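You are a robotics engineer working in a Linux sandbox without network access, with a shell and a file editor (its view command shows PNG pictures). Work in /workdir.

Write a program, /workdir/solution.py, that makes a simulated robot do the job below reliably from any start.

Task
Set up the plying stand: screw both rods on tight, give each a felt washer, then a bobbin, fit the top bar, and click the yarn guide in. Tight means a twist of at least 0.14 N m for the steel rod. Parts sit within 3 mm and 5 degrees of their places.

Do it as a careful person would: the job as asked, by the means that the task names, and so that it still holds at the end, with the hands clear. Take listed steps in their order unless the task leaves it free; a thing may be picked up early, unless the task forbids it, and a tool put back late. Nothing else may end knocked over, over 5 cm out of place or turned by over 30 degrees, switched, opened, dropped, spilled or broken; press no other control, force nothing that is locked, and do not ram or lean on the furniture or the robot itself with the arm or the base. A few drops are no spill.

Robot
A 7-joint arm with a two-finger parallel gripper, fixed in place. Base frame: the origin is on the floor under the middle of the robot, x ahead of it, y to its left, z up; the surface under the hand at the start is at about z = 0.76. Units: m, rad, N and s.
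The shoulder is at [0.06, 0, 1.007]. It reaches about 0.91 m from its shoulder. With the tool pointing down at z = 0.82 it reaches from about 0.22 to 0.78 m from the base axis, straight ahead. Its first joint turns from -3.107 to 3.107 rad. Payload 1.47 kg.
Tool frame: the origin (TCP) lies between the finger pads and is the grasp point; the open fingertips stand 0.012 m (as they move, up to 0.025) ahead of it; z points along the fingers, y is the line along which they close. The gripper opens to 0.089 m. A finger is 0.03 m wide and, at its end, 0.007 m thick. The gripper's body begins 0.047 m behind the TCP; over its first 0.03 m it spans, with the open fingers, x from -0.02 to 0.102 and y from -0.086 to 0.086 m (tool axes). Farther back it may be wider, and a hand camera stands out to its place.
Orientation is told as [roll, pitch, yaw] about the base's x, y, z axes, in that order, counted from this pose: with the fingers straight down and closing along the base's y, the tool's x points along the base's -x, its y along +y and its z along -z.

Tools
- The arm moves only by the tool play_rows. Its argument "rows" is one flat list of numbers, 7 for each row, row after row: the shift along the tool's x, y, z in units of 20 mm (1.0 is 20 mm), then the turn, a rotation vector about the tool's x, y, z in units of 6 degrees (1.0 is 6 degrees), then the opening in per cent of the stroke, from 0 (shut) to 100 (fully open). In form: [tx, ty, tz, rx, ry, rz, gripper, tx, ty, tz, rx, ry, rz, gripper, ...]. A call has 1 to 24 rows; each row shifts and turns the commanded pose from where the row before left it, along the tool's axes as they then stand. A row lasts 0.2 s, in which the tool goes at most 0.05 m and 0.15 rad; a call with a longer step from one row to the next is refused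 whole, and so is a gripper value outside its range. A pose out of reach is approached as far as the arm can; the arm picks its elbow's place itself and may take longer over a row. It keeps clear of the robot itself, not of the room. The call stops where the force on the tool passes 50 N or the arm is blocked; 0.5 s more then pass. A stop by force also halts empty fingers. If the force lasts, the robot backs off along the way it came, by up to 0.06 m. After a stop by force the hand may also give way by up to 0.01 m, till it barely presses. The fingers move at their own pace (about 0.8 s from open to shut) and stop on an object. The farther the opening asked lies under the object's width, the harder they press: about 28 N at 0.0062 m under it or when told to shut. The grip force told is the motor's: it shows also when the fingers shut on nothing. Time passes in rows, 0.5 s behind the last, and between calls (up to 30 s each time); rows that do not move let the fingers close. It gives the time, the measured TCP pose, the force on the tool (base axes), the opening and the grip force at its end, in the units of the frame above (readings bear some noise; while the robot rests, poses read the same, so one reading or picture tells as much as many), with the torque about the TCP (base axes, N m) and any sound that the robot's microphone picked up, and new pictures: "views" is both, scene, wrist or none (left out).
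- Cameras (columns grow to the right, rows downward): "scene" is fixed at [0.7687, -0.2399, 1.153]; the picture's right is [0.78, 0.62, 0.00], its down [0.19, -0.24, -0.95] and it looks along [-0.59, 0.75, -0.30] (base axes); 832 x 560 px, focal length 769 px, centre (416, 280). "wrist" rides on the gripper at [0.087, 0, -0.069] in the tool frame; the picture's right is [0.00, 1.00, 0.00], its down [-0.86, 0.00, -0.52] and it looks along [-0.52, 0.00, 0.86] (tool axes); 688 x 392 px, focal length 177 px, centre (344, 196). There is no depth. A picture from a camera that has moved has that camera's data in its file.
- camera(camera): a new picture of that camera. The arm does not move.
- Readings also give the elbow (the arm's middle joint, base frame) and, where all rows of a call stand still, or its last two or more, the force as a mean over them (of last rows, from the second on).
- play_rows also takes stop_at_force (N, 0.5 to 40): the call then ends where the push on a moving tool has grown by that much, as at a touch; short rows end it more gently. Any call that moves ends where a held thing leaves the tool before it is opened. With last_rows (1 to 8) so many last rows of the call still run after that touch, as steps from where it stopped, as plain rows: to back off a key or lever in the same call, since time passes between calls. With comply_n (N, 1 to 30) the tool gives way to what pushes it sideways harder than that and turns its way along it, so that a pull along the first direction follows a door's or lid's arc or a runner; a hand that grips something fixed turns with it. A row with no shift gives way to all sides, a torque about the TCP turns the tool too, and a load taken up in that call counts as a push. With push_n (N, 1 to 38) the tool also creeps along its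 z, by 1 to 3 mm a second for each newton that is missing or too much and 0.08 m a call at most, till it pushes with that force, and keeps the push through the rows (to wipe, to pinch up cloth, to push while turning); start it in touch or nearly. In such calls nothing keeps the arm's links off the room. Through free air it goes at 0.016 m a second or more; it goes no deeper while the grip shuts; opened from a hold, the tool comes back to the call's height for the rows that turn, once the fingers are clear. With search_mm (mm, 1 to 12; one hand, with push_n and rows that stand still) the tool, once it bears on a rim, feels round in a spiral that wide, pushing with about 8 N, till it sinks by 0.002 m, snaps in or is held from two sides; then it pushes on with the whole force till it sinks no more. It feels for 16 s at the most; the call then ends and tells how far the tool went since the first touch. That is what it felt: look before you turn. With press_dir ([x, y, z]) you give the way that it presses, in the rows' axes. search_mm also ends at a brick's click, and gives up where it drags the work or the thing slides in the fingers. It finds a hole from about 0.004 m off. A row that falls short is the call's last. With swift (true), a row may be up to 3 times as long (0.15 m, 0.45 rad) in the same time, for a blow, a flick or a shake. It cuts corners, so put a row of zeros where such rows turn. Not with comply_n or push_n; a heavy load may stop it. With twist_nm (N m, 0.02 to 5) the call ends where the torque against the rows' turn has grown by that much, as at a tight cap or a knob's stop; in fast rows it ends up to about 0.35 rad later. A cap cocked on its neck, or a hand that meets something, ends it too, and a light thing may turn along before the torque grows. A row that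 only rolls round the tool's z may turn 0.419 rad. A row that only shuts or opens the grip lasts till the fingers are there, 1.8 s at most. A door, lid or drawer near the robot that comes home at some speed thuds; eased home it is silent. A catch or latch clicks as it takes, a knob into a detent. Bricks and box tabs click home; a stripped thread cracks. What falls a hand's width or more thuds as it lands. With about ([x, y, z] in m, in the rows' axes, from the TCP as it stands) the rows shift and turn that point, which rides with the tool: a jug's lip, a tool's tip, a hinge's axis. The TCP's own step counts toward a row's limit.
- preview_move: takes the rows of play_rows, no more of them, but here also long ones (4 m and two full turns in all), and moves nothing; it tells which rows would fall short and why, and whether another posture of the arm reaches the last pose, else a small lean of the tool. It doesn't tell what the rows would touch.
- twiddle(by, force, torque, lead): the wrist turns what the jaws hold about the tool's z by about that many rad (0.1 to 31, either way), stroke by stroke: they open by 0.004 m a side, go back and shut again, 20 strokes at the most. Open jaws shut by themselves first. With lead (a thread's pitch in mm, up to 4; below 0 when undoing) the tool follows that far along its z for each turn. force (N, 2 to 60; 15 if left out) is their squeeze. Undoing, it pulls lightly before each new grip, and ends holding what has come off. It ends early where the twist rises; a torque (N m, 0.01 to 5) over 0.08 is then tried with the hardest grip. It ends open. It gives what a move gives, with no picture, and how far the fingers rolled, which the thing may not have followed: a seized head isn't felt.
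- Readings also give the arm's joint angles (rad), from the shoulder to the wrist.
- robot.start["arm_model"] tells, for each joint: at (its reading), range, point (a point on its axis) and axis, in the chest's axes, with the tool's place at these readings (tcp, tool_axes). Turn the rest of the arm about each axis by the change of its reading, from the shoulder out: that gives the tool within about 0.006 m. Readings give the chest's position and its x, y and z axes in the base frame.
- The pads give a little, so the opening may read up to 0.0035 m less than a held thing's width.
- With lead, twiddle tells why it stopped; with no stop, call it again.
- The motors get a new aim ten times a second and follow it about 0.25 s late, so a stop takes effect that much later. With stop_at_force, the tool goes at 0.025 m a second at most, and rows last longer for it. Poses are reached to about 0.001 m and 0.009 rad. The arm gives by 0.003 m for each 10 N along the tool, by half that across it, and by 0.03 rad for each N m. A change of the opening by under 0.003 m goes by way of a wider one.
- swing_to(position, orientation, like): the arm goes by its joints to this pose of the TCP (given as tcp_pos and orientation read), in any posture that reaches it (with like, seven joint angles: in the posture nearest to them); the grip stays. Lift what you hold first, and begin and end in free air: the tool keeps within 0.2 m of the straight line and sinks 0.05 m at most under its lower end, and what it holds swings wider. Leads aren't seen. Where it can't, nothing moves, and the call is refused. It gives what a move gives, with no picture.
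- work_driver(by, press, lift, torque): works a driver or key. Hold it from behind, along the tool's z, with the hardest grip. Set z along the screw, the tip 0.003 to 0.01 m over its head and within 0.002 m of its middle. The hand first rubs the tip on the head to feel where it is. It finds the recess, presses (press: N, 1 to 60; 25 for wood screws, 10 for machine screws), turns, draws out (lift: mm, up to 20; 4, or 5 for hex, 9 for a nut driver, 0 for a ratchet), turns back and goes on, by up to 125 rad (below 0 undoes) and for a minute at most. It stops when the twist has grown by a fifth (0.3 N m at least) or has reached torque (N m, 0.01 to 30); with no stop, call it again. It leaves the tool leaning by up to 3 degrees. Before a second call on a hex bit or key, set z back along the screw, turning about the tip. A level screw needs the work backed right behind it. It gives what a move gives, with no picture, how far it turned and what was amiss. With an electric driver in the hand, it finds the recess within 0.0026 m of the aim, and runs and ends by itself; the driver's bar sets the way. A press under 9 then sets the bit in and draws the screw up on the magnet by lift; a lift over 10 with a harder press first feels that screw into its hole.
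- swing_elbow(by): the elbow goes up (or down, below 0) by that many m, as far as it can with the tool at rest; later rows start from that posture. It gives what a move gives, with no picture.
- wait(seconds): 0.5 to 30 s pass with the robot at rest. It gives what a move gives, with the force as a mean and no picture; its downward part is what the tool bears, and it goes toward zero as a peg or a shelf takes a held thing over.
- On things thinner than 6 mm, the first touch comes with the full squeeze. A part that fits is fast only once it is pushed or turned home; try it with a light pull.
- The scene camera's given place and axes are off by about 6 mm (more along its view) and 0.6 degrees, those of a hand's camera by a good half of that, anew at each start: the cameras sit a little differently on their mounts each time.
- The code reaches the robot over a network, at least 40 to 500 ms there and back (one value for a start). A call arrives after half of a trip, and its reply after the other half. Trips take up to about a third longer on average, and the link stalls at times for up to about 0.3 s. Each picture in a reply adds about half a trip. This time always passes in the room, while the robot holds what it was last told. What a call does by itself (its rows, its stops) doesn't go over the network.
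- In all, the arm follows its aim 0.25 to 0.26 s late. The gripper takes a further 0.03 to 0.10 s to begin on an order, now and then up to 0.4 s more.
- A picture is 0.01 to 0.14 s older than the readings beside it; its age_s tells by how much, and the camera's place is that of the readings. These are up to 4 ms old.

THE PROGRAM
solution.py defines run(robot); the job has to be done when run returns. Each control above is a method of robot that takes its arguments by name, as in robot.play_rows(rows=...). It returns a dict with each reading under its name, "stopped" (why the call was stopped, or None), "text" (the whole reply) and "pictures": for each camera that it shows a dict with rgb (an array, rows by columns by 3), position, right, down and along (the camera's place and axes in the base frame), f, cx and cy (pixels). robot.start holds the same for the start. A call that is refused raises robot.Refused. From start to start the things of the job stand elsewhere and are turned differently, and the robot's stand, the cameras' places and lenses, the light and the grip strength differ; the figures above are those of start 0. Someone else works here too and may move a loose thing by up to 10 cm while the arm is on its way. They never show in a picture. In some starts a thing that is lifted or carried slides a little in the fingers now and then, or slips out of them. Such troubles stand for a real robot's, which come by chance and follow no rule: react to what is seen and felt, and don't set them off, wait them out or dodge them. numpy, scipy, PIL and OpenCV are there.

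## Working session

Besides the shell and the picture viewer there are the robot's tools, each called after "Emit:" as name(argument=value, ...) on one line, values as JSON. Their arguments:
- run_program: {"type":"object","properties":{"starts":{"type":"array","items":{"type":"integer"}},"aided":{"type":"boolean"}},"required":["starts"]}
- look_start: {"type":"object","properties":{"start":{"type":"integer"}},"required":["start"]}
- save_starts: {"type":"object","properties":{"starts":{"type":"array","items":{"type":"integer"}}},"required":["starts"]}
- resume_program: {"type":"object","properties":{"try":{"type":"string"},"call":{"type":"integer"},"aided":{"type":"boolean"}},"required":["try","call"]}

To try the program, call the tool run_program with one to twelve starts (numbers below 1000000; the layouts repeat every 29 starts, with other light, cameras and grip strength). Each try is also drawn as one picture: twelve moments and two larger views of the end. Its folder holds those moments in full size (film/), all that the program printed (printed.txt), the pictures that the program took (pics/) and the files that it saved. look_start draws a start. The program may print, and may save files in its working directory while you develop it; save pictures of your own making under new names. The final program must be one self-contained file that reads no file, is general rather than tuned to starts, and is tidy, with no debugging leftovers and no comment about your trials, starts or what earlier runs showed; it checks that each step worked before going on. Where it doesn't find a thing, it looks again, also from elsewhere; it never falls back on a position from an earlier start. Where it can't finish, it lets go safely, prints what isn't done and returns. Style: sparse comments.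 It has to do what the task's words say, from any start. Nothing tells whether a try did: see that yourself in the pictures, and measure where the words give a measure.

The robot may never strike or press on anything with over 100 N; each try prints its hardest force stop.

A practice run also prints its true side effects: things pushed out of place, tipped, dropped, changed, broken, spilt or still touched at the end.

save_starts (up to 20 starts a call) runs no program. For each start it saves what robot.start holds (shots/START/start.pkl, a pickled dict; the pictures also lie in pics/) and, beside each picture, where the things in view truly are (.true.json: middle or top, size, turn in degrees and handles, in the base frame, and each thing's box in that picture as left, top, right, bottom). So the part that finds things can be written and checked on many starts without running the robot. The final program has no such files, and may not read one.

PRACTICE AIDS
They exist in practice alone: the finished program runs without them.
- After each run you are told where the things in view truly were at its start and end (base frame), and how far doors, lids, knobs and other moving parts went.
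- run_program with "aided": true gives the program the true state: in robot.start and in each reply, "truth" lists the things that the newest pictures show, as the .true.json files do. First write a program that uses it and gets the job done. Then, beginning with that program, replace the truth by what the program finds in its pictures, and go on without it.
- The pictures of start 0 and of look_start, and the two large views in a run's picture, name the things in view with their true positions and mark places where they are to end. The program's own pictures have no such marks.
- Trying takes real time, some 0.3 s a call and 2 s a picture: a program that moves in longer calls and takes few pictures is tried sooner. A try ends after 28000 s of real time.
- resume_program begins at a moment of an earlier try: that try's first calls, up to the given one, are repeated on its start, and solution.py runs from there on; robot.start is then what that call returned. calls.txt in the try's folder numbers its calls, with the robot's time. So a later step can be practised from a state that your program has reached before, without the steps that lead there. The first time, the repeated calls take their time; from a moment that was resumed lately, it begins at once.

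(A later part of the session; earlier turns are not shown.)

```bash
cd /workdir; ls; ls dev src runs | head -120; wc -l src/*.py; cat dev/build.sh
```

```text
__pycache__
crop.py
dev
mont.py
old
pics
runs
shots
solution.py
src
start0
summ.py
summ.txt
v
dev:
basemoves.py
build.sh
calib.py
data.py
det1.py
dropcache.py
dropcache0.pkl
dropcache1.pkl
dropeval.py
drops.pkl
dropset.py
dropshow.py
e1.py
e2.py
e3.py
e4.py
e5.py
e6.py
e7.py
ed.py
fake.py
falls.py
feas.py
feas2.py
feas3.py
feas4.py
feas5.py
g1.py
gmerit.py
gyaw.py
held.py
heldeval.py
heldset.py
hook.py
last.sh
lay.py
lib.py
looks.py
m0.py
m1.py
m2.py
margins.py
moves.py
ov.py
plan_all.py
q3.py
rect.py
replay1.py
ringpics.py
rl.py
sil.py
slides.py
tight.py
tile.py
tr.py
truth.py
truthscene.py
x_drop.py
x_drop2.py
x_tight.py

runs:
002_start1
004_start0
005_start0
006_start0
007_start0
008_start0
009_start0
010_start0
011_start0
011_start1
011_start11
011_start15
011_start19
011_start21
011_start25
011_start26
011_start28
011_start3
011_start4
011_start6
012_start1
012_start14
012_start2
012_start20
012_start5
012_start7
013_start0
013_start11
013_start13
013_start14
013_start15
013_start18
013_start2
013_start21
013_start22
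013_start25
013_start27
013_start8
014_start0
014_start11
014_start27
015_start11
015_start2
015_start21
015_start22
015_start26
015_start6
016_start11
016_start26
016_start30
016_start32
016_start33
016_start34
016_start36
016_start37
016_start38
016_start39
  220 src/a_geometry.py
  167 src/b_parts.py
   84 src/c_arm.py
   95 src/d1_view.py
  159 src/d2_tracker.py
  231 src/d3_scene.py
  401 src/e1_handling.py
  247 src/e2_job.py
 1604 total
#!/bin/sh
cd /workdir
case "$1" in
 spy) cat src/[a-e]*.py dev/hook.py > solution.py;;
 final) cat src/[a-e]*.py > solution.py;;
esac
python3 -m py_compile solution.py
```

```bash
cd /workdir; cat src/e1_handling.py
```

```text
@dataclass
class Grasp:
    """How a part is taken: the grip's height on it and its width there, the opening to come
    with, how far the pads reach below the grip, the lift that must be in reach, the hand's
    tilt with the part upright, the part's lean as it is taken, and how much narrower it may read."""
    height: float
    width: float
    opening: float
    depth: float
    lift: float
    tilt: float = 0.0
    lean: float = 0.0
    give: float = 0.004

    @property
    def point(self):
        return pad_point(self.tilt + self.lean, self.width, self.depth)

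    @property
    def hold(self):
        return hold_for(self.point, self.tilt, self.height)

    def tilted(self, *degrees, **changes):
        return [replace(self, tilt=tilt, **changes) for tilt in rad(degrees)]

    def sideways(self, *degrees, **changes):
        return [replace(grasp, lean=-np.sign(grasp.tilt) * np.pi / 2) for grasp in self.tilted(*degrees, **changes)]


SHAFT = Grasp(0.127, 0.010, 0.030, 0.024, 0.10)
FOOT = Grasp(0.013, 0.025, 0.040, 0.0105, 0.10, rad(39))
RING = Grasp(0.0815, 0.021, 0.031, 0.022, 0.07, give=0.019)
GRASPS = {
    "rod": SHAFT.tilted(0, -12, -20, -28, -36),
    "washer": Grasp(0.003, 0.038, 0.052, 0.0075, 0.10).tilted(0, -12, -20, -28, 12, -36, 24, -45, 36),
    "bobbin": Grasp(0.096, 0.058, 0.076, 0.024, 0.12).tilted(0, -12, -20, -28),
    "bar": Grasp(0.009, 0.022, 0.036, 0.0065, 0.10).tilted(0, -10, 10, -20, 20, -30, -36),
    "guide": RING.tilted(10, -10, 20, -20) + RING.tilted(10, -10, 0, -5, 5, -8, depth=0.011),
}
SIDES = {
    "rod": [Grasp(height, 0.010, 0.024, 0.0075, 0.07) for height in (0.075, 0.1, 0.055, 0.034, 0.122)],
    "bobbin": [Grasp(height, 0.049, 0.070, 0.018, 0.07) for height in (0.065, 0.035)],
    "guide": [Grasp(height, 0.018, 0.030, 0.0075, 0.07) for height in (0.055, 0.035, 0.022)],
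}
RIGHTING_GRASPS = {
    "rod": SIDES["rod"][0].sideways(-55, 50, -68, 62, -80) + SIDES["rod"][1].sideways(-55, 50, -68, 62, -80, -87),
    "bobbin": SIDES["bobbin"][0].sideways(-55, 50, -68, -80),
    "guide": SIDES["guide"][0].sideways(-55, 50, -68, -80) + SIDES["guide"][1].sideways(-55, 50, -68),
}
HEADINGS = rad(np.arange(-175, 180, 5))
PITCH = 0.00125
TURN = 2 * np.pi
TIGHT = 0.14
HOVER = 0.035
FALLEN_LEEWAY = 0.15

# Ways across: how far out they may run, and by what angle they step aside at the ends.
DETOURS = [(0.9, 0), (0.62, 0), (0.54, 0), (0.46, 0), (0.58, 0.12), (0.58, -0.12), (0.58, 0.22), (0.58, -0.22)]
# Rounds of viewpoints: degrees aside of the work's bearing, distance out, degrees of turn.
VIEWPOINTS = [[(-12, 0.5, 70), (0, 0.47, 0), (12, 0.5, -70)],
              [(32, 0.52, 0), (0, 0.58, 0), (-32, 0.52, 0)],
              [(-22, 0.38, 0), (22, 0.38, 0), (0, 0.5, 130)]]


def grasps_for(part):
    if part.lying:
        return RIGHTING_GRASPS[part.kind]
    return [grasp if part.holder else replace(grasp, depth=min(grasp.depth, grasp.height - 0.0005))
            for grasp in GRASPS[part.kind]]


class Handling:
    """Looking, carrying, taking and inserting, for any of the parts."""

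    def __init__(self, robot):
        self.arm = Arm(robot)
        self.scene = Scene(robot, self.arm)
        self.side = work_bearing(robot.start)
        self.grasp = self.source = None
        self.failed = []

    def survey(self, parts, first=0):
        """Looks over the table, from ever other places, till these parts are accounted for."""
        arm, scene = self.arm, self.scene
        for viewpoints in np.roll(VIEWPOINTS, -first, axis=0):
            views = []
            for aside, radius, turn in viewpoints:
                pose = lookout(self.side + rad(aside), radius, rad(turn))
                if scene.held or apply(arm.tool, hand_points(arm.gap))[:, 2].min() < ROD_TOP + 0.06:
                    self.travel(pose)
                if not scene.held:
                    arm.swing(pose)
                views.append(scene.snap())
            parts = scene.account(views, lookout(self.side, 0.55), parts)
            if not parts:
                return
        raise Lost(f"the {parts[0].kind} is nowhere to be seen")

    def sites(self):
        """Where the base is and where the parts came from; they mark out the work's room."""
        scene = self.scene
        return np.array([scene.base.local[:2, 3], *[scene.spot(part.home, 0)[:2] for part in scene.parts if part.home]])

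    def beyond(self):
        """The far side of the table as an obstacle: other things stand there."""
        outward = spin(self.side)[:, 0]
        far = np.max(self.sites() @ outward)
        return block((far + 0.35) * outward, TABLE + 0.1, half=(0.3, 1), yaw=self.side)

    def merit(self, poses, grasp, lift, without=()):
        """Above zero where the hand has room and reach, 1 where it has plenty of both."""
        room = self.arm.kinematics.room
        reach = np.minimum(room(poses) - 0.05, room(raised(poses, lift)))
        blocks = self.scene.blocks(without)
        if grasp.lean and np.abs(poses[:, 5]).min() > 0.5:
            blocks.append(self.beyond())
        space = clearance(poses, hand_points(grasp.opening), blocks) - 0.002
        return np.minimum(np.tanh(reach / 0.3), np.tanh(space / 0.01))

    def highest(self, pose, level):
        """The pose raised towards level, as far as the arm reaches."""
        ladder = np.linspace(pose, raised(pose, max(0, level - pose[2])), 24)
        return ladder[max(0, np.cumprod(self.arm.kinematics.room(raised(ladder, 0.008)) > 0.03).sum() - 1)]

    def travel(self, goal, opening=None):
        """Goes to the goal over the top of everything, or round it where reach demands that."""
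        arm, held = self.arm, self.scene.held
        points = hand_points(max(arm.gap, opening or 0))
        if held:
            points = np.vstack([points, apply(held.local, held.shell())])
        level = ROD_TOP + HOVER - (points @ axes_of([arm.pose, goal]).transpose(0, 2, 1))[..., 2].min()
        tops = np.array([self.highest(arm.pose, level), self.highest(goal, level)])
        best, route, blocks = 0.003, None, self.scene.blocks()
        for limit, aside in DETOURS:
            steps = swung(tops, aside * (tops[:, 2] < level - 0.01))
            vias = swung(steps, 0, limit)
            vias[:, 2] = np.maximum(vias[:, 2], level)
            if limit < 0.8:
                vias[:, 4:] = arm.pose[4:] * bool(held)
            keys = [tops[0], steps[0], *vias, steps[1], tops[1]]
            path = between(keys, step=0.015)
            if arm.kinematics.room(path)[1:].min(initial=1) > 0:
                space = clearance(path, points, blocks, 0.025).min()
                if space > best + 0.001:
                    best, route = space, keys
                if space > 0.02:
                    break
        if route is None:
            raise Trouble("no free way for the hand")
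        clear = arm.play(between([arm.pose, *route[:3]]))
        arm.opening = opening or arm.opening
        if not (clear and arm.play(between([arm.pose, *route[3:], goal]))):
            self.check_hold()
            raise Trouble("the arm was stopped on its way")
        arm.raise_elbow()
        arm.settle(goal)

    def descend(self, point, goal, force=4):
        """Lowers a tool-frame point onto the goal, easing off sideways rubs; gives the height left."""
        arm = self.arm
        for _ in range(12):
            before = arm.at(point)
            way = np.clip(goal - before, (-0.001, -0.001, -1), (0.001, 0.001, 0))
            if arm.shift(way, step=0.005, stop_at_force=force) or arm.clicked or before[2] - arm.at(point)[2] < 0.001:
                break
        return arm.at(point)[2] - goal[2]

    def pick_options(self, part, grasp):
        """The poses in which the part could be taken so, and their merits."""
        frame = self.scene.frame(part)
        point = apply(frame, grasp.height * UP)
        headings, rolls = bearing(point) + HEADINGS, 0.0
        if part.kind == "bar":
            headings, rolls = yaw_of(frame) + rad([[0], [180]]), rad([0, -6, 6, -12, 12])
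        if part.kind == "guide" or part.lying:
            headings = yaw_of(frame) + rad([-90, 90])
        poses = pose_for(point, grasp.point, headings, grasp.tilt + lean_of(frame, headings), rolls).reshape(-1, 6)
        slant = np.abs(axes_of(poses)[:, :, 1] @ frame[:3, 2])
        merits = self.merit(poses, grasp, grasp.lift, (part, *self.scene.under(point))) - 2 * slant
        if part.holder is None and part.home.holder:
            merits += FALLEN_LEEWAY
        for pose in self.failed:
            merits[np.all(np.abs(wrap(poses - pose)) < (0.012, 0.012, 0.012, 0.5, 0.05, 0.05), axis=1)] /= 2
        return poses, merits

    def ease(self, part, grasp):
        return self.pick_options(part, grasp)[1].max()

    def choose_grasp(self, part, placing, grasps):
        """The grasp that serves best both for taking the part and for placing it; early ones count more."""
        best, choice = 0, None
        for rank, grasp in enumerate(grasps):
            weight = 0.95 ** rank
            if weight <= best:
                break
            merit = weight * min(1, self.ease(part, grasp))
            if merit > best:
                merit = min(merit, weight * placing(grasp))
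            if merit > best:
                best, choice = merit, grasp
        if choice is None:
            raise Trouble(f"no way to take the {part.kind} to its place")
        return choice

    def reach_round(self, part, grasp, pose):
        """Brings the open fingers down on both sides of the part, by sight."""
        arm, scene = self.arm, self.scene
        yaw = yaw_of(scene.frame(part))

        def spot():
            return apply(scene.frame(part), grasp.height * UP)

        self.travel(raised(pose, min(grasp.lift, part.height - grasp.height + grasp.depth + 0.025)), grasp.opening)
        scene.look()
        if scene.misses(scene.root(part) if part.kind == "rod" else part):
            raise Trouble(f"the {part.kind} is not where it was")
        heading = pose[3] + wrap(yaw_of(scene.frame(part)) - yaw)
        arm.settle(pose_for(np.r_[spot()[:2], arm.at(grasp.point)[2]], grasp.point, heading, pose[5], pose[4]))
        if self.descend(grasp.point, spot(), 3) > 0.004:
            raise Trouble(f"the hand met something near the {part.kind}")
        scene.look()
        error = spot() - arm.at(grasp.point)
        if np.linalg.norm(error) > 0.006:
            raise Trouble(f"the {part.kind} is not between the fingers")
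        if np.linalg.norm(error) > 0.001:
            arm.shift(error, stop_at_force=5)

    def shut(self, part):
        self.arm.grip(0)
        if not self.grips():
            raise Trouble(f"the fingers missed the {part.kind}")

    def grips(self):
        return self.grasp.width - self.grasp.give < self.arm.gap < self.grasp.width + 0.003

    def pick(self, part, placing, grasps=None):
        self.grasp = self.choose_grasp(part, placing, grasps or grasps_for(part))
        poses, merits = self.pick_options(part, self.grasp)
        self.failed.append(poses[merits.argmax()])
        self.reach_round(part, self.grasp, self.failed[-1])
        self.shut(part)
        self.source, self.failed, self.arm.sounds = (self.arm.pose, self.scene.frame(part), part.holder), [], ""
        self.scene.take(part, self.grasp.height)
        self.arm.shift(0.03 * UP, step=0.008)
        self.check_hold()
        self.scene.look()
        self.scene.shake(0.7)

    def check_hold(self):
        if self.scene.held and not self.grips():
            raise Trouble(f"the {self.scene.held.kind} slipped out of the fingers")

    def place_poses(self, hold, seat, height, turns=None, rolls=0.0):
        """Poses that put a held part's underside at height over a seat, turned so against its holder."""
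        point = self.scene.spot(seat, height)
        headings = bearing(point) + HEADINGS if turns is None else yaw_of(self.scene.frame(seat.holder)) + turns
        return holding(hold, point, headings, rolls)

    def present(self, seat, turn, roll=0.0):
        """Holds the part just over the entry to its seat, aligned by sight."""
        arm, scene = self.arm, self.scene
        part = scene.held

        def over(gap):
            return self.place_poses(part.local, seat, seat.entry + gap, turn, roll)[0]

        goal = over(HOVER)
        if np.linalg.norm(goal[:2] - arm.pose[:2]) > 0.015 or np.abs(wrap(goal - arm.pose)[3:]).max() > 0.1:
            self.travel(self.highest(over(0.015), goal[2]))
        if arm.pose[2] > over(0.011)[2]:
            self.check_hold()
            scene.look()
            arm.settle(np.r_[over(0)[:2], arm.pose[2], over(0)[3:]])
            if self.descend(part.local[:3, 3], scene.spot(seat, seat.entry + 0.008), 3) > 0.002:
                scene.feel(seat.entry)
        arm.shift(max(0, over(0.008)[2] - arm.pose[2]) * UP, step=0.01)
        self.check_hold()
        scene.look()
        if seat.holder and scene.misses(seat.holder):
            self.survey([seat.holder])
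            raise Trouble(f"the {seat.holder.kind} is not where it was")
        arm.settle(over(0.003))

    def lower(self, seat, end, force=4):
        """Lowers the held part into a seat, down to end or till it bears; gives the height it got to."""
        scene = self.scene
        height = end + self.descend(scene.held.local[:3, 3], scene.spot(seat, end), force)
        self.check_hold()
        if height > seat.entry - 0.002:
            scene.feel(seat.entry)
        if seat.holder:
            scene.jog(seat.holder, 0.7)
        scene.shake(0.4)
        return height

    def insert(self, seat, end, turn, roll=0.0):
        """Threads the held part into a seat down to end, trying around where it catches."""
        offsets = [(0, 0)] * 2 + [spin(angle) @ (0.0011, 0) for angle in rad([0, 180, 60, 240, 120, 300])]
        deep = end + np.clip((seat.entry - end) / 2, 0.0035, 0.012)
        for attempt, offset in enumerate(offsets):
            aim = replace(seat, at=np.add(seat.at, offset))
            self.present(aim, turn, roll)
            height = self.lower(aim, end)
            if height > deep and attempt in (3, 7):
                self.arm.press(6)
                height = self.lower(aim, end)
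            if height < deep or self.arm.clicked:
                return
            if seat.entry - 0.008 < height < seat.entry - 0.002:
                self.scene.feel(seat.entry)
        raise Trouble(f"the {self.scene.held.kind} does not go on")

    def fit(self, part, seat, end, options):
        """Takes the part and inserts it in the best of the poses that options gives; gives its turn."""
        if part.holder is not HAND:
            self.pick(part, lambda grasp: options(grasp, grasp.hold)[1].max())
        poses, merits = options(self.grasp, part.local)
        if merits.max() < -0.1:
            self.put_back()
            raise Trouble(f"the {part.kind} has to be taken anew")
        upright = axes_of(poses[merits.argmax()]) @ part.local[:3, :3]
        heading, roll, _ = Rotation.from_matrix(upright).as_euler("ZXY")
        turn = heading - yaw_of(self.scene.frame(seat.holder))
        self.insert(seat, end if abs(roll) < 0.06 else seat.entry - 0.007, turn, roll)
        return turn

    def release(self, seat, yaw=0.0):
        self.arm.grip(self.grasp.opening)
        self.scene.seat(self.scene.held, seat, yaw)

    def lay_out(self, part, wanted):
        """Moves a fallen part to where there is room to take it with one of the wanted grasps."""
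        middles = [(a + b) / 2 for a, b in combinations_with_replacement(self.sites(), 2)]
        frames = np.array([part.resting(*spot, TABLE, yaw, True) for yaw in HEADINGS[::6]
                           for spot in 0.04 * np.unique(np.round(np.divide(middles, 0.04)), axis=0)])
        tops = np.arctan2(frames[:, 1, 2], frames[:, 0, 2])

        def options(grasp):
            poses = pose_for((frames @ (0, 0, grasp.height, 1))[:, :3], grasp.point,
                             tops + np.pi * (grasp.tilt > 0), grasp.tilt + grasp.lean)
            space = clearance(poses, apply(grasp.hold, part.shell()), self.scene.blocks((part,)))
            return poses, np.minimum(self.merit(poses, grasp, grasp.lift, (part,)), space / 0.02 - 0.5)

        good = np.max([options(grasp)[1] for grasp in wanted], axis=0)
        grasps = [grasp for tilts in ((-90, 90), (-70, 70, -110, 110), (-52, 52, -128, 128))
                  for side in SIDES[part.kind] for grasp in side.sideways(*tilts)]
        self.pick(part, lambda grasp: np.minimum(good, options(grasp)[1]).max(), grasps)
        poses, merits = options(self.grasp)
        best = np.minimum(good, merits).argmax()
        self.source = poses[best], frames[best], None
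        self.let_go()

    def stand_up(self, part):
        """Sets a part that has fallen over back upright, where it came from."""
        def options(grasp, hold):
            poses = self.place_poses(hold, part.home, part.home.height)
            return poses, self.merit(poses, grasp, 0.07, (part,))

        grasps = [grasp for grasp in RIGHTING_GRASPS[part.kind] if options(grasp, grasp.hold)[1].max() > 0.05]
        if part.lying and grasps and max(self.ease(part, grasp) for grasp in grasps) < 0.05:
            self.lay_out(part, grasps[:3])
        self.release(part.home, self.fit(part, part.home, part.home.height - 0.002, options) + np.pi / 2)

    def recover(self, part, failures):
        """Takes stock of the table. A part that is still held stays in the hand for a second try."""
        arm, scene = self.arm, self.scene
        if part is scene.held and not self.grips():
            if arm.gap > 0.002:
                scene.slide(0.03)
                self.let_go()
            part.holder = part.local = None
        if failures % 3 == 2:
            self.put_back()
        if not scene.held:
            self.let_go()
            stray = part.holder is not scene.base and part not in scene.bodies()
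            self.survey(scene.bodies() + [part] * stray, failures // 2)

    def put_back(self):
        """Returns what the hand holds, by sight if it came from the board."""
        part, board = self.scene.held, self.scene.board
        if part and self.source[2] is board:
            self.insert(part.home, part.home.height - 0.002, self.source[0][3] - yaw_of(board.local))
            self.release(part.home, wrap(yaw_of(self.source[1]) - yaw_of(board.local)))
        self.let_go()

    def let_go(self):
        """Sets down what the hand holds where it was taken, and opens the fingers."""
        arm, scene = self.arm, self.scene
        if scene.held:
            pose, frame, _ = self.source
            self.travel(raised(pose, 0.04))
            self.descend(np.zeros(3), pose[:3], 3)
            scene.stand(scene.held, frame)
        if not arm.opening:
            arm.grip(self.grasp.opening)

    def withdraw(self):
        self.travel(lookout(self.side))
```

```bash
cd /workdir; cat src/e2_job.py
```

```text
class Job(Handling):
    """The steps of setting up the stand."""

    def __init__(self, robot):
        super().__init__(robot)
        self.turned = {}

    def arc(self, poses, grasp, lift, without, limit):
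        """The longest run of these headings that the hand can sweep clockwise, from its start."""
        runs, count = ndimage.label((self.merit(poses, grasp, lift, without) > 0.25) & (np.abs(HEADINGS) < limit))
        return max((poses[runs == run][::-1] for run in range(1, count + 1)), key=len, default=poses[:0])

    def shaft_arc(self, rod, hold):
        arc = self.arc(self.place_poses(hold, rod.goal, BASE_TOP + 0.005), SHAFT, 0.03, (rod,), 2.5)
        return arc if len(arc) and self.arm.kinematics.room(raised(self.door(arc), 0.07)) > 0.03 else arc[:0]

    def foot_arc(self, rod):
        return self.arc(self.place_poses(FOOT.hold, rod.goal, BASE_TOP), FOOT, FOOT.lift, (rod, self.scene.base), 2.9)

    @staticmethod
    def door(arc):
        """The pose of the arc in which the hand rises most easily."""
        return arc[np.abs(swivel(arc)).argmin()]

    def sweep(self, grip, angle, sink=0.0, **options):
        """Turns the hand clockwise about the vertical through grip; gives the angle it went."""
        arm = self.arm
        start, wrist = arm.pose, arm.reply["joint angles"][6]
        upright = np.abs(start[4:]).max() < 0.02
        share = np.linspace(0, 1, 2 + int(abs(angle) / (0.13 if not upright else 0.4 if arm.opening else 0.26)))
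        path = pose_for(arm.at(grip) - np.outer(share, sink * UP), grip, start[3] - angle * share, start[5], start[4])
        path[:, 4:] *= not upright
        arm.play(path, **options)
        turned = start[3] - arm.pose[3]
        return turned + TURN * np.round((arm.reply["joint angles"][6] - wrist - turned) / TURN)

    def start_thread(self, rod):
        """Sets the held rod on its stud and turns it till a light pull no longer lifts it."""
        arm, scene = self.arm, self.scene
        for attempt in range(4):
            arc = self.shaft_arc(rod, rod.local)
            if len(arc) < 10:
                raise Trouble("no room to turn the rod")
            for _ in range(2):
                self.present(rod.goal, arc[0, 3] - yaw_of(scene.base.local))
                if abs(self.lower(rod.goal, BASE_TOP - 0.015, 3) - STUD_TOP + 0.001) < 0.003:
                    break
                scene.feel(STUD_TOP)
            if attempt > 1:
                arm.press(8)
            grip = apply(rod.local, SHAFT.height * UP)
            turned = self.sweep(grip, swivel(arc[0]) - swivel(arc[-1]), push_n=3, press_dir=arm.down)
            self.check_hold()
            if self.holds_fast():
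                return turned
        raise Trouble("the rod's thread does not take")

    def holds_fast(self):
        """Whether a light pull fails to lift the held rod."""
        arm, start = self.arm, self.arm.pose[2]
        for _ in range(8):
            if not arm.shift(0.003 * UP, step=0.001, stop_at_force=7) or arm.reply["ft_force"][2] < -4.5:
                self.check_hold()
                return True
            if arm.pose[2] > start + 0.003:
                break
        return False

    def run_down(self, rod):
        """Spins the rod down by its shaft, stroke by stroke, till it bottoms."""
        arm = self.arm
        options = [(self.shaft_arc(rod, grasp.hold), grasp) for grasp in GRASPS["rod"]]
        arc, grasp = max(options, key=lambda option: len(option[0]) * (1 if option[1].tilt else 2))
        if len(arc) < 10:
            raise Trouble("no room to turn the rod")
        self.grasp, door, angle = grasp, self.door(arc), swivel(arc[0]) - swivel(arc[-1])
        if np.linalg.norm(arm.pose[:3] - door[:3]) > 0.05:
            self.reach_round(rod, grasp, door)
        elif abs(door[5] - arm.pose[5]) > 0.05:
            self.sweep(grasp.point, swivel(arm.pose) - swivel(door))
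            arm.play(between([arm.pose, door]))
        while self.turned[rod] < 9 * TURN:
            self.sweep(grasp.point, swivel(arm.pose) - swivel(arc[0]))
            arm.settle(arc[0])
            self.shut(rod)
            self.turned[rod] += self.sweep(grasp.point, angle, PITCH * angle / TURN, twist_nm=0.06)
            if arm.reply["stopped"] and self.turned[rod] > 5 * TURN:
                self.turned[rod] = np.inf
            arm.grip(grasp.opening)
        self.scene.jog(self.scene.base, 1)
        if arm.kinematics.room(raised(arm.pose, 0.07)) < 0.03:
            self.sweep(grasp.point, swivel(arm.pose) - swivel(door))

    def tighten(self, rod):
        """Twists the rod tight by its foot, where the fingers have leverage."""
        arm, scene = self.arm, self.scene
        arc = self.foot_arc(rod)
        if len(arc) < 3:
            raise Trouble("no room to reach the rod's foot")
        arc = arc[max(0, (len(arc) - 10) // 2):][:10]
        self.grasp, best, firm = FOOT, 0, 0
        self.reach_round(rod, FOOT, arc[0])
        start, point = arm.pose, arm.at(FOOT.point)
        for _ in range(10):
            self.shut(rod)
            for _ in arc[1:]:
                self.sweep(FOOT.point, rad(5))
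                twists = [arm.twist(point)]
                while np.mean(twists) > 0.9 * TIGHT and len(twists) < 5:
                    arm.rest()
                    twists.append(arm.twist(point))
                best, firm = max(best, np.mean(twists)), firm + (np.mean(twists) > 1.15 * TIGHT)
                if best > 1.3 * TIGHT or firm == 2:
                    break
            arm.grip(FOOT.opening)
            scene.jog(scene.base, 1)
            if best > 1.3 * TIGHT or firm == 2:
                return
            self.sweep(FOOT.point, wrap(arm.pose[3] - start[3]))
            arm.settle(start)
        if best < TIGHT:
            self.turned[rod] = 5 * TURN
            raise Trouble("the rod does not get tight")

    def fit_rod(self, rod):
        if rod not in self.turned:
            if rod.holder is not HAND:
                self.pick(rod, lambda grasp: min(1, len(self.shaft_arc(rod, grasp.hold)) / 24))
            self.turned[rod] = self.start_thread(rod)
            self.release(replace(rod.goal, height=BASE_TOP))
        if self.turned[rod] < 9 * TURN:
            self.run_down(rod)
        self.tighten(rod)

    def check_seat(self, part):
        """Looks at the part just let go; gives how far it stands over its seat."""
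        scene = self.scene
        scene.loosen(part, (0, 0, 3), (1.5, 1.5, 0))
        scene.look()
        if not scene.sees(part):
            part.holder = part.local = None
            raise Trouble(f"the {part.kind} is not in its place")
        proud = scene.frame(part)[2, 3] - part.goal.height
        scene.seat(part, part.goal)
        return proud

    def fit_round(self, part, end):
        """Threads a washer or a bobbin onto a rod; end is its height where the fingers let go."""
        rods = [rod for rod in self.scene.of_kind("rod") if rod.goal.at == part.goal.at]

        def options(grasp, hold):
            poses = self.place_poses(hold, part.goal, end)
            return poses, self.merit(poses, grasp, ROD_TOP + 0.02 - end, (part, *rods))

        if part.holder is not self.scene.base:
            self.fit(part, part.goal, end, options)
            self.release(part.goal)
        return self.check_seat(part)

    def fit_washer(self, washer):
        self.fit_round(washer, ROD_TOP - 0.06)

    def fit_bobbin(self, bobbin):
        if self.fit_round(bobbin, bobbin.goal.height - 0.002) > 0.003:
            raise Trouble("the bobbin does not sit down")

    def fit_bar(self, bar):
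        def options(grasp, hold):
            rolls = rad([0, -3, 3, -6, 6, -9, 9])
            poses = self.place_poses(hold, bar.goal, ROD_SHOULDER, rad([[0], [180]]), rolls)
            return poses, self.merit(poses, grasp, 0.04, (bar,)) * 0.1 ** np.tile(np.abs(rolls) / 0.15, 2)

        self.fit(bar, bar.goal, ROD_SHOULDER - 0.002, options)
        self.release(bar.goal)
        if self.check_seat(bar) > 0.0025:
            raise Trouble("the bar does not sit down")

    def fit_guide(self, guide):
        arm, seat = self.arm, guide.goal

        def options(grasp, hold):
            poses = self.place_poses(hold, seat, seat.height, rad([-90, 90]))
            return poses, np.tanh(3 * self.merit(poses, grasp, 0.055 if self.scene.held else 0.07, (guide,)))

        if guide.holder is seat.holder and arm.clicked:
            return
        self.fit(guide, seat, seat.height - 0.002, options)
        if not arm.clicked:
            arm.press(12)
        if not arm.clicked:
            self.scene.slide(0)
            raise Trouble("the guide does not click")
        self.release(seat)

    def plan(self):
        """Gives each part its goal, and lists what is to be done: a name, the step and its part."""
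        scene, base = self.scene, self.scene.base
        rods, washers, bobbins, (bar,), (guide,) = map(scene.of_kind, ("rod", "washer", "bobbin", "bar", "guide"))
        for part in (*bobbins, bar):
            part.home = Seat(None, part.local[:2, 3], TABLE, TABLE)
        for rod, stud in zip(rods, STUDS):
            rod.goal = Seat(base, stud, STUD_TOP, STUD_TOP)
        studs = [rod.goal for rod in sorted(rods, key=lambda rod: len(self.foot_arc(rod)))]
        rods.sort(key=lambda rod: np.linalg.norm(scene.frame(rod)[:2, 3] - SHOULDER))
        for stud, rod, washer, bobbin in zip(studs, rods, washers, bobbins):
            rod.goal = stud
            washer.goal = Seat(base, stud.at, FOOT_TOP, ROD_TOP)
            bobbin.goal = Seat(base, stud.at, FOOT_TOP + 0.006, ROD_TOP)
        bar.goal = Seat(base, np.mean(STUDS, axis=0), ROD_SHOULDER, ROD_TOP)
        guide.goal = Seat(base, SOCKET, BASE_TOP - 0.014, BASE_TOP)
        return [*[("a rod", self.fit_rod, rod) for rod in rods],
                *[("a felt washer", self.fit_washer, washer) for washer in washers],
                *[("a bobbin", self.fit_bobbin, bobbin) for bobbin in bobbins],
                ("the top bar", self.fit_bar, bar), ("the yarn guide", self.fit_guide, guide)]

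    def attempt(self, step, part):
        if part.lying or part.holder is HAND and self.grasp.lean:
            self.stand_up(part)
        step(part)


def run(robot):
    job = Job(robot)
    left = [("the whole stand",)]
    try:
        job.survey([part for part in job.scene.parts if part.holder is None])
        left, failures = job.plan(), 0
        while left and failures < 9:
            name, step, part = left[0]
            try:
                if failures:
                    job.recover(part, failures)
                job.attempt(step, part)
                left, failures = left[1:], 0
            except (Trouble, robot.Refused) as trouble:
                print(f"Trouble with {name}: {trouble}.")
                failures += 1
    except Exception as error:
        print(f"Giving up: {error}.")
    for ending in (job.put_back, job.let_go, job.withdraw):
        try:
            ending()
        except Exception as error:
            print(f"Trouble in leaving the work: {error}.")
    print("Not done: " + ", ".join(name for name, *_ in left) if left else "The plying stand is set up.")
```

```bash
cd /workdir; cat src/a_geometry.py src/b_parts.py src/c_arm.py
```

```text
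"""Set up the plying stand: rods, felt washers, bobbins, top bar and yarn guide."""
from dataclasses import dataclass, replace
from functools import partial
from itertools import combinations_with_replacement

import cv2
import numpy as np
from scipy import linalg, ndimage
from scipy.spatial.transform import Rotation

rad = np.radians
UP = np.array([0.0, 0.0, 1.0])
FLIP = np.diag([1.0, -1.0, -1.0])
SHOULDER = np.array([0.06, 0.0])

TABLE = 0.76
BASE_TOP = 0.789
STUD_TOP = 0.798
FOOT_TOP = 0.805
ROD_SHOULDER = 0.924
ROD_TOP = 0.945
STUDS = ((0.05, 0.016), (-0.05, 0.016))
SOCKET = (0.0, -0.036)


class Trouble(Exception):
    """A step did not go as planned."""


class Lost(Exception):
    """A part cannot be found from any viewpoint."""


def wrap(angle):
    return (angle + np.pi) % (2 * np.pi) - np.pi


def spin(angle):
    c, s = np.cos(angle), np.sin(angle)
    return np.array([[c, -s], [s, c]])


def bearing(points):
    points = np.asarray(points)
    return np.arctan2(points[..., 1] - SHOULDER[1], points[..., 0] - SHOULDER[0])


def lookout(side, radius=0.47, turn=0.0):
    """A pose high over the table, at this bearing, from which the hand camera sees the work."""
    return np.r_[SHOULDER + radius * np.array([np.cos(side), np.sin(side)]), 1.1, side + turn, 0, -0.35]


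# A pose is [x, y, z, heading, roll, tilt] of the TCP. The heading points to the camera's
# side of the hand, and a positive tilt leans the hand back to that side.
def axes_of(poses):
    angles = np.asarray(poses)[..., 3:]
    return Rotation.from_euler("ZXY", angles.reshape(-1, 3)).as_matrix().reshape(*angles.shape, 3) @ FLIP


def pose_for(point, grip, heading, tilt=0.0, roll=0.0):
    """The poses that put the tool-frame point grip at point."""
    angles = np.stack(np.broadcast_arrays(heading, roll, tilt), -1).astype(float)
    poses = np.concatenate([np.zeros_like(angles), angles], -1)
    poses[..., :3] = point - axes_of(poses) @ grip
    return poses


def hold_for(grip, tilt, height):
    """A part's place in the tool frame when it is gripped upright, at this height on it."""
    local = np.eye(4)
    local[:3, :3] = axes_of([0, 0, 0, 0, 0, tilt]).T
    local[:3, 3] = grip - height * local[:3, 2]
    return local


def holding(local, point, headings, rolls=0.0):
    """The poses in which a part held at local stands on point, turned and rolled so."""
    angles = np.stack(np.broadcast_arrays(headings, rolls), -1).reshape(-1, 2)
    axes = Rotation.from_euler("ZX", angles).as_matrix() @ local[:3, :3].T
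    return np.column_stack([point - axes @ local[:3, 3], Rotation.from_matrix(axes @ FLIP).as_euler("ZXY")])


def swivel(poses):
    """The heading as the wrist has it: counted from straight away from the robot."""
    return wrap(poses[..., 3] - bearing(poses))


def raised(poses, height):
    return poses + np.r_[0, 0, height, 0, 0, 0]


def swung(poses, angles, limit=np.inf):
    """The poses swung round the robot by these angles, and drawn in to a distance of limit."""
    side = bearing(poses) + angles
    radius = np.minimum(limit, np.linalg.norm(poses[:, :2] - SHOULDER, axis=1))
    return np.column_stack([SHOULDER[0] + radius * np.cos(side), SHOULDER[1] + radius * np.sin(side),
                            poses[:, 2], poses[:, 3] + angles, poses[:, 4:]])


def between(keys, step=0.04, turn=0.12):
    """Poses along the key poses, swinging round the robot so that the wrist stays in range."""
    keys = np.array(keys, float)
    side = np.unwrap(bearing(keys))
    polar = np.column_stack([side, np.linalg.norm(keys[:, :2] - SHOULDER, axis=1), keys[:, 2],
                             wrap(keys[:, 3] - side), keys[:, 4:]])
    path = [polar[:1]]
    for a, b in zip(polar, polar[1:]):
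        d = b - a
        length = np.linalg.norm([d[0] * max(a[1], b[1]), d[1], d[2]])
        count = int(np.ceil(max(length / step, np.linalg.norm([d[0] + d[3], d[4], d[5]]) / turn) - 1e-6))
        path.append(np.linspace(a, b, count + 1)[1:])
    side, radius, z, heading, roll, tilt = np.vstack(path).T
    return np.column_stack([SHOULDER[0] + radius * np.cos(side), SHOULDER[1] + radius * np.sin(side),
                            z, side + heading, roll, tilt])


class Kinematics:
    """How comfortably the arm reaches poses with its elbow up."""

    FREE = [0, 1, 3, 4, 5, 6]

    def __init__(self, start):
        model = start["arm_model"]
        chest = np.array(start["chest position"])
        self.at, self.axis = np.array(model["at"]), np.array(model["axis"])
        self.point, self.tcp = np.array(model["point"]) + chest, np.array(model["tcp"]) + chest
        self.tool = np.array(model["tool_axes"]).T

    def forward(self, q):
        turn, shift = np.tile(np.eye(3), (len(q), 1, 1)), np.zeros((len(q), 3))
        axes, points = [], []
        for j in range(7):
            axes.append(turn @ self.axis[j])
            points.append(turn @ self.point[j] + shift)
            joint = Rotation.from_rotvec(axes[j] * (q[:, j:j + 1] - self.at[j])).as_matrix()
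            turn, shift = joint @ turn, np.einsum("nij,nj->ni", joint, shift - points[j]) + points[j]
        tcp = turn @ self.tcp + shift
        jacobian = np.stack([np.hstack([np.cross(a, tcp - p), a]) for a, p in zip(axes, points)], -1)
        return tcp, turn @ self.tool, jacobian

    def solve(self, poses):
        side, axes = bearing(poses), axes_of(poses)
        q = np.tile([0.0, 0.4, 0.0, 1.5, 0.0, 1.3, 0.0], (len(poses), 1))
        q[:, 0], q[:, 6] = side, wrap(side - poses[:, 3])
        for _ in range(14):
            tcp, tool, jacobian = self.forward(q)
            error = np.hstack([poses[:, :3] - tcp,
                               Rotation.from_matrix(axes @ tool.transpose(0, 2, 1)).as_rotvec()])
            j = jacobian[:, :, self.FREE]
            jt = j.transpose(0, 2, 1)
            step = np.linalg.solve(jt @ j + 1e-4 * np.eye(6), jt @ error[..., None])[..., 0]
            q[:, self.FREE] += step / np.maximum(1, np.abs(step).max(1, keepdims=True) / 0.5)
        return q, np.linalg.norm(error, axis=1) < 0.002

    def room(self, poses):
        """Joint travel left before a stretched elbow, a straight wrist or a limit (rad)."""
        q, solved = self.solve(poses.reshape(-1, 6))
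        left = np.min([q[:, 3] - 0.42, 2.95 - q[:, 3], 2.6 - np.abs(q[:, 4]), q[:, 5] - 0.15,
                       2.9 - q[:, 5], 2.95 - np.abs(q[:, 6])], axis=0)
        return np.where(solved, left, -1.0).reshape(poses.shape[:-1])


def fingertip(gap):
    return np.interp(gap, [0.022, 0.038, 0.058, 0.089], [0.025, 0.024, 0.0212, 0.012])


def prism(outline, half_width):
    """Points on the sides of an extruded polygon, as (across, along the extrusion, z)."""
    corners = np.array(outline, float)
    edge = np.vstack([np.linspace(a, b, int(np.linalg.norm(b - a) / 9) + 2)[1:]
                      for a, b in zip(corners, np.roll(corners, -1, 0))])
    layers = np.linspace(-half_width, half_width, 2 * int(half_width / 9) + 3)
    return np.array([(u, v, z) for u, z in edge for v in layers]) / 1000


def hand_pieces(gap):
    """The surfaces of the fingers, body, plug, camera and wrist in the tool frame."""
    half, tip = 500 * gap, 1000 * fingertip(gap)
    finger = prism([(half, tip), (half + 7, tip), (half + 14, tip - 25), (half + 22, tip - 45),
                    (51 + 0.78 * half, -38 - 0.6 * half), (50, -90), (half, tip - 45)], 15)[:, [1, 0, 2]]
    ring = np.linspace(0, 2 * np.pi, 24, endpoint=False)
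    wrist = [np.column_stack([r * np.cos(ring), r * np.sin(ring), 0 * ring + z])
             for r, z in ((0.045, -0.15), (0.05, -0.175), (0.08, -0.2), (0.125, -0.25))]
    return [finger, finger * [1, -1, 1],
            prism([(-22, -47), (22, -47), (36, -145), (-36, -145)], 50),
            prism([(-33, -80), (-55, -80), (-55, -120), (-33, -120)], 16),
            prism([(75, -83), (96, -66), (107, -85), (86, -101), (36, -130), (36, -118)], 14),
            *wrist]


def hand_points(gap):
    return np.vstack(hand_pieces(gap))


def block(centre, top, radius=0.0, half=(0.0, 0.0), yaw=0.0):
    """An obstacle: a rounded rectangle that stands on the table."""
    return [centre[0], centre[1], yaw, half[0], half[1], radius, top]


def clearance(poses, points, blocks, enough=0.04):
    """The least distance from the tool-frame points to the obstacles, for each pose."""
    flat = poses.reshape(-1, 6)
    cloud = (points @ axes_of(flat).transpose(0, 2, 1) + flat[:, None, :3]).astype(np.float32)
    least = np.full(cloud.shape[:2], enough, np.float32)
    for x, y, yaw, half_x, half_y, radius, top in blocks:
        span = np.hypot(half_x, half_y) + radius + enough
        near = (cloud[..., 2] < top + enough) & (np.abs(cloud[..., 0] - x) < span)
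        p = cloud[near]
        local = np.abs((p[:, :2] - (x, y)) @ spin(yaw)) - (half_x, half_y)
        aside = np.linalg.norm(np.maximum(local, 0), axis=1) + np.minimum(local.max(1), 0) - radius
        above = p[:, 2] - top
        distance = np.where((aside > 0) & (above > 0), np.hypot(aside, above), np.maximum(aside, above))
        least[near] = np.minimum(least[near], distance)
    return least.min(1).reshape(poses.shape[:-1])


def pad_point(tilt, gap, depth):
    """The point between the pads that leaves their lowest corner depth below it."""
    x = np.clip(0.02 * np.sin(tilt), -0.006, 0.006)
    return np.array([x, 0, fingertip(gap) - (depth - (0.015 - abs(x)) * abs(np.sin(tilt))) / np.cos(tilt)])


@dataclass
class Solid:
    """An upright cylinder or box in a part's frame.

    The cue is the colour that marks it out. Of its outline the pictures are searched for the
    top, the bottom, the sides, and the crease between the top face and the near side.
    """
    low: float
    high: float
    radius: float = 0.0
    half: tuple = (0.0, 0.0)
    at: tuple = (0.0, 0.0)
    cue: str = ""
    edges: str = "top bottom sides"

    def rim(self):
        """Points round the solid, their outward normals and their spacing."""
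        if self.radius:
            turn = np.linspace(0, 2 * np.pi, 36, endpoint=False)
            normals = np.column_stack([np.cos(turn), np.sin(turn)])
            return self.at + self.radius * normals, normals, self.radius * turn[1]
        points, normals = [], []
        for normal in np.array([(1, 0), (0, 1), (-1, 0), (0, -1)]):
            reach = np.abs(normal[::-1]) @ self.half - 0.006
            for along in np.linspace(-reach, reach, int(2 * reach / 0.004) + 1):
                points.append(normal * self.half + along * normal[::-1])
                normals.append(normal)
        return np.array(points) + self.at, np.array(normals, float), 0.004

    def shell(self):
        points = self.rim()[0][::3]
        return np.vstack([np.column_stack([points, np.full(len(points), z)]) for z in (self.low, self.high)])

    def outline(self, eye):
        """The edges that show from eye, as rows of point, tangent, outward normal and spacing."""
        points, normals, spacing = self.rim()
        facing = np.sum((eye[:2] - points) * normals, axis=1) > 0
        above = eye[2] > self.high
        rims = {"top": (self.high, facing != above), "crease": (self.high, facing & above),
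                "bottom": (self.low, facing != (eye[2] < self.low))}
        rows = [(*p, z, -n[1] * spacing, n[0] * spacing, 0, *n, 0)
                for name, (z, shown) in rims.items() if name in self.edges
                for p, n in zip(points[shown], normals[shown])]
        towards = eye[:2] - self.at
        if "sides" in self.edges and 0 < self.radius < np.linalg.norm(towards):
            heights = np.arange(self.low + 0.002, self.high - 0.001, 0.004)
            for sign in (-1, 1):
                n = spin(sign * np.arccos(self.radius / np.linalg.norm(towards))) @ towards / np.linalg.norm(towards)
                rows += [(*(self.at + self.radius * n), z, 0, 0, 0.004, *n, 0) for z in heights]
        return np.reshape(rows, (-1, 3, 3))

    def hides(self, eye, points):
        """Whether the solid stands between the eye and these points, or nearly so."""
        ray = points - eye
        slab = (np.array([[self.low], [self.high]]) - eye[2]) / (ray[:, 2] + 1e-9)
        enter, leave = np.maximum(slab.min(0), 0), np.minimum(slab.max(0), 1 - 0.002 / np.linalg.norm(ray, axis=1))
        nearest = ray[:, :2] @ (self.at - eye[:2]) / (np.sum(ray[:, :2] ** 2, axis=1) + 1e-12)
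        passes = eye[:2] + np.stack([enter, np.clip(nearest, enter, leave), leave])[..., None] * ray[:, :2]
        aside = np.linalg.norm(np.maximum(np.abs(passes - self.at) - self.half, 0), axis=-1).min(0)
        return (enter < leave) & (aside < self.radius + 0.0015)


def disc(height, radius, at=(0.0, 0.0), cue="dark"):
    return Solid(height, height, radius, at=at, cue=cue, edges="top crease")


SOLIDS = {
    "base": [Solid(0, 0.029, half=(0.1, 0.055), cue="wood", edges="top crease"),
             disc(0.029, 0.0093, SOCKET, "brass"), disc(0.029, 0.0048, SOCKET),
             *[Solid(0.029, 0.038, 0.004, at=stud) for stud in STUDS]],
    "board": [Solid(0, 0.018, half=(0.055, 0.085), cue="bright", edges="top crease")],
    "rod": [disc(0.0153, 0.0122, cue="brass"), Solid(0.0007, 0.0155, 0.0122, cue="dull", edges="bottom sides"),
            Solid(0.016, 0.135, 0.005), Solid(0.135, 0.156, 0.003)],
    "washer": [Solid(0.0005, 0.0055, 0.0187, cue="red")],
    "bobbin": [Solid(0.0925, 0.0995, 0.0288, cue="pale"), Solid(0.008, 0.092, 0.0244, cue="purple", edges="sides"),
               Solid(0.0005, 0.0072, 0.0288, cue="pale")],
    "bar": [Solid(0, 0.014, half=(0.068, 0.011), cue="bright", edges="top crease"),
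            disc(0.014, 0.0037, (-0.05, 0)), disc(0.014, 0.0037, (0.05, 0))],
    "guide": [Solid(0.015, 0.066, 0.009, cue="red", edges="bottom sides"),
              Solid(0, 0.014, 0.004), Solid(0.066, 0.092, 0.0105)],
}
LYING_SOLIDS = {
    "rod": [Solid(0.0007, 0.0155, 0.0122, cue="brass"), Solid(0.016, 0.135, 0.005, cue="steel", edges="sides"),
            Solid(0.135, 0.156, 0.003, cue="steel", edges="top sides")],
    "bobbin": SOLIDS["bobbin"],
    "guide": [SOLIDS["guide"][0], Solid(0, 0.014, 0.004, cue="brass", edges="bottom sides"), SOLIDS["guide"][2]],
}
HAND = "hand"


def placement(x, y, z, yaw=0.0):
    matrix = np.eye(4)
    matrix[:2, :2], matrix[:3, 3] = spin(yaw), (x, y, z)
    return matrix


def yaw_of(matrix):
    return np.arctan2(matrix[1, 0], matrix[0, 0])


def lean_of(matrix, headings):
    """How far a frame's z axis leans towards these headings."""
    x, y, z = matrix[:3, 2]
    return np.arctan2(x * np.cos(headings) + y * np.sin(headings), z)


def apply(matrix, points):
    return np.asarray(points) @ matrix[:3, :3].T + matrix[:3, 3]


@dataclass
class Seat:
    """A place for a part on a holder, or on the table if that is None. The heights are those
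    of the part's underside when it sits, and when it begins to engage."""
    holder: object
    at: tuple
    height: float
    entry: float


@dataclass(eq=False)
class Part:
    """A thing and its place on its holder: another thing, the hand, or none if it is loose.

    It came from its home and belongs on its goal. It is askew if it may lean on something.
    """
    kind: str
    holder: object = None
    local: np.ndarray = None
    askew: bool = False
    home: Seat = None
    goal: Seat = None

    @property
    def lying(self):
        loose = self.holder is None and self.local is not None
        return loose and self.kind in LYING_SOLIDS and self.local[2, 2] < 0.7

    @property
    def solids(self):
        return (LYING_SOLIDS if self.lying else SOLIDS)[self.kind]

    @property
    def height(self):
        return max(solid.high for solid in self.solids)

    def shell(self):
        return np.vstack([solid.shell() for solid in self.solids])

    def faces(self, lying):
        """The level shapes by which the part is sought from above."""
        if not lying:
            return SOLIDS[self.kind][:1]
        solids = LYING_SOLIDS[self.kind][:2]
        return [Solid(0, solids[0].radius, half=(solid.radius, (solid.high - solid.low) / 2),
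                      at=(0, (self.height - solid.high - solid.low) / 2), cue=solid.cue) for solid in solids]

    def resting(self, x, y, ground, yaw, lying):
        """The part's frame when it rests there on level ground, upright or on its side."""
        if not lying:
            return placement(x, y, ground, yaw)
        rise, slope = (0.0086, rad(3.6)) if self.kind == "rod" else (SOLIDS[self.kind][0].radius, 0)
        middle = placement(x, y, ground + rise)
        middle[:3, :3] = Rotation.from_euler("ZX", (yaw, np.pi / 2 + slope)).as_matrix()
        return middle @ placement(0, 0, -self.height / 2)


class Arm:
    """The robot's moves, in terms of poses, and its latest readings."""

    STROKE = 0.089

    def __init__(self, robot):
        self.robot = robot
        self.kinematics = Kinematics(robot.start)
        self.opening = self.STROKE
        self.sounds = ""
        self.read(robot.start)

    def read(self, reply):
        self.reply = reply
        self.axes = Rotation.from_euler("xyz", reply["orientation"]).as_matrix() @ np.diag([-1.0, 1, -1])
        self.pose = np.r_[reply["tcp_pos"], Rotation.from_matrix(self.axes @ FLIP).as_euler("ZXY")]
        self.tool = np.vstack([np.column_stack([self.axes, self.pose[:3]]), (0, 0, 0, 1)])
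        self.gap = reply["finger_gap"]
        self.sounds += str(reply.get("heard", ""))

    @property
    def clicked(self):
        return self.sounds.rfind("snap") > self.sounds.rfind("pop")

    @property
    def down(self):
        return (self.axes.T @ -UP).tolist()

    def at(self, point):
        return self.pose[:3] + self.axes @ point

    def play(self, path, **options):
        """Follows the path from its first pose on; False if the call was stopped."""
        axes = axes_of(path)
        back = axes[:-1].transpose(0, 2, 1)
        shift = np.einsum("nij,nj->ni", back, np.diff(path[:, :3], axis=0)) / 0.02
        turn = Rotation.from_matrix(back @ axes[1:]).as_rotvec() / rad(6)
        rows = np.column_stack([shift, turn, np.full(len(shift), 100 * self.opening / self.STROKE)])
        for first in range(0, len(rows), 24):
            self.read(self.robot.play_rows(rows=rows[first:first + 24].ravel().tolist(), **options))
            if self.reply["stopped"]:
                return False
        return True

    def shift(self, by, step=0.02, **options):
        count = max(1, int(np.ceil(np.linalg.norm(by) / step)))
        return self.play(np.linspace(self.pose, self.pose + np.r_[by, 0, 0, 0], count + 1), **options)

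    def settle(self, pose):
        """Makes up the last small error exactly, in the present posture."""
        if (np.linalg.norm(pose[:3] - self.pose[:3]) > 0.02
                or Rotation.from_matrix(axes_of(pose).T @ self.axes).magnitude() > 0.15):
            raise Trouble("the hand did not get to its place")
        self.swing(pose, list(self.reply["joint angles"]))

    def swing(self, pose, like=None):
        """Goes by the joints into a posture like the given one, or else into the plain one."""
        like = like or self.kinematics.solve(pose[None])[0][0].tolist()
        orientation = Rotation.from_matrix(axes_of(pose) @ np.diag([-1.0, 1, -1])).as_euler("xyz")
        try:
            self.read(self.robot.swing_to(position=pose[:3].tolist(), orientation=orientation.tolist(), like=like))
        except self.robot.Refused:
            self.play(between([self.pose, pose]))

    def raise_elbow(self):
        if abs(self.reply["joint angles"][2]) > 0.4:
            self.read(self.robot.swing_elbow(by=0.3))

    def grip(self, opening):
        self.opening = opening
        self.play(np.array([self.pose, self.pose]))

    def press(self, force):
        """Presses down, feeling round for a hole."""
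        self.play(np.array([self.pose] * 3), push_n=force, search_mm=4, press_dir=self.down)

    def rest(self):
        self.read(self.robot.wait(seconds=0.5))

    def twist(self, point):
        """The torque on the hand about the vertical through point."""
        return self.reply["ft_torque"][2] + np.cross(self.pose[:3] - point, self.reply["ft_force"])[2]
```

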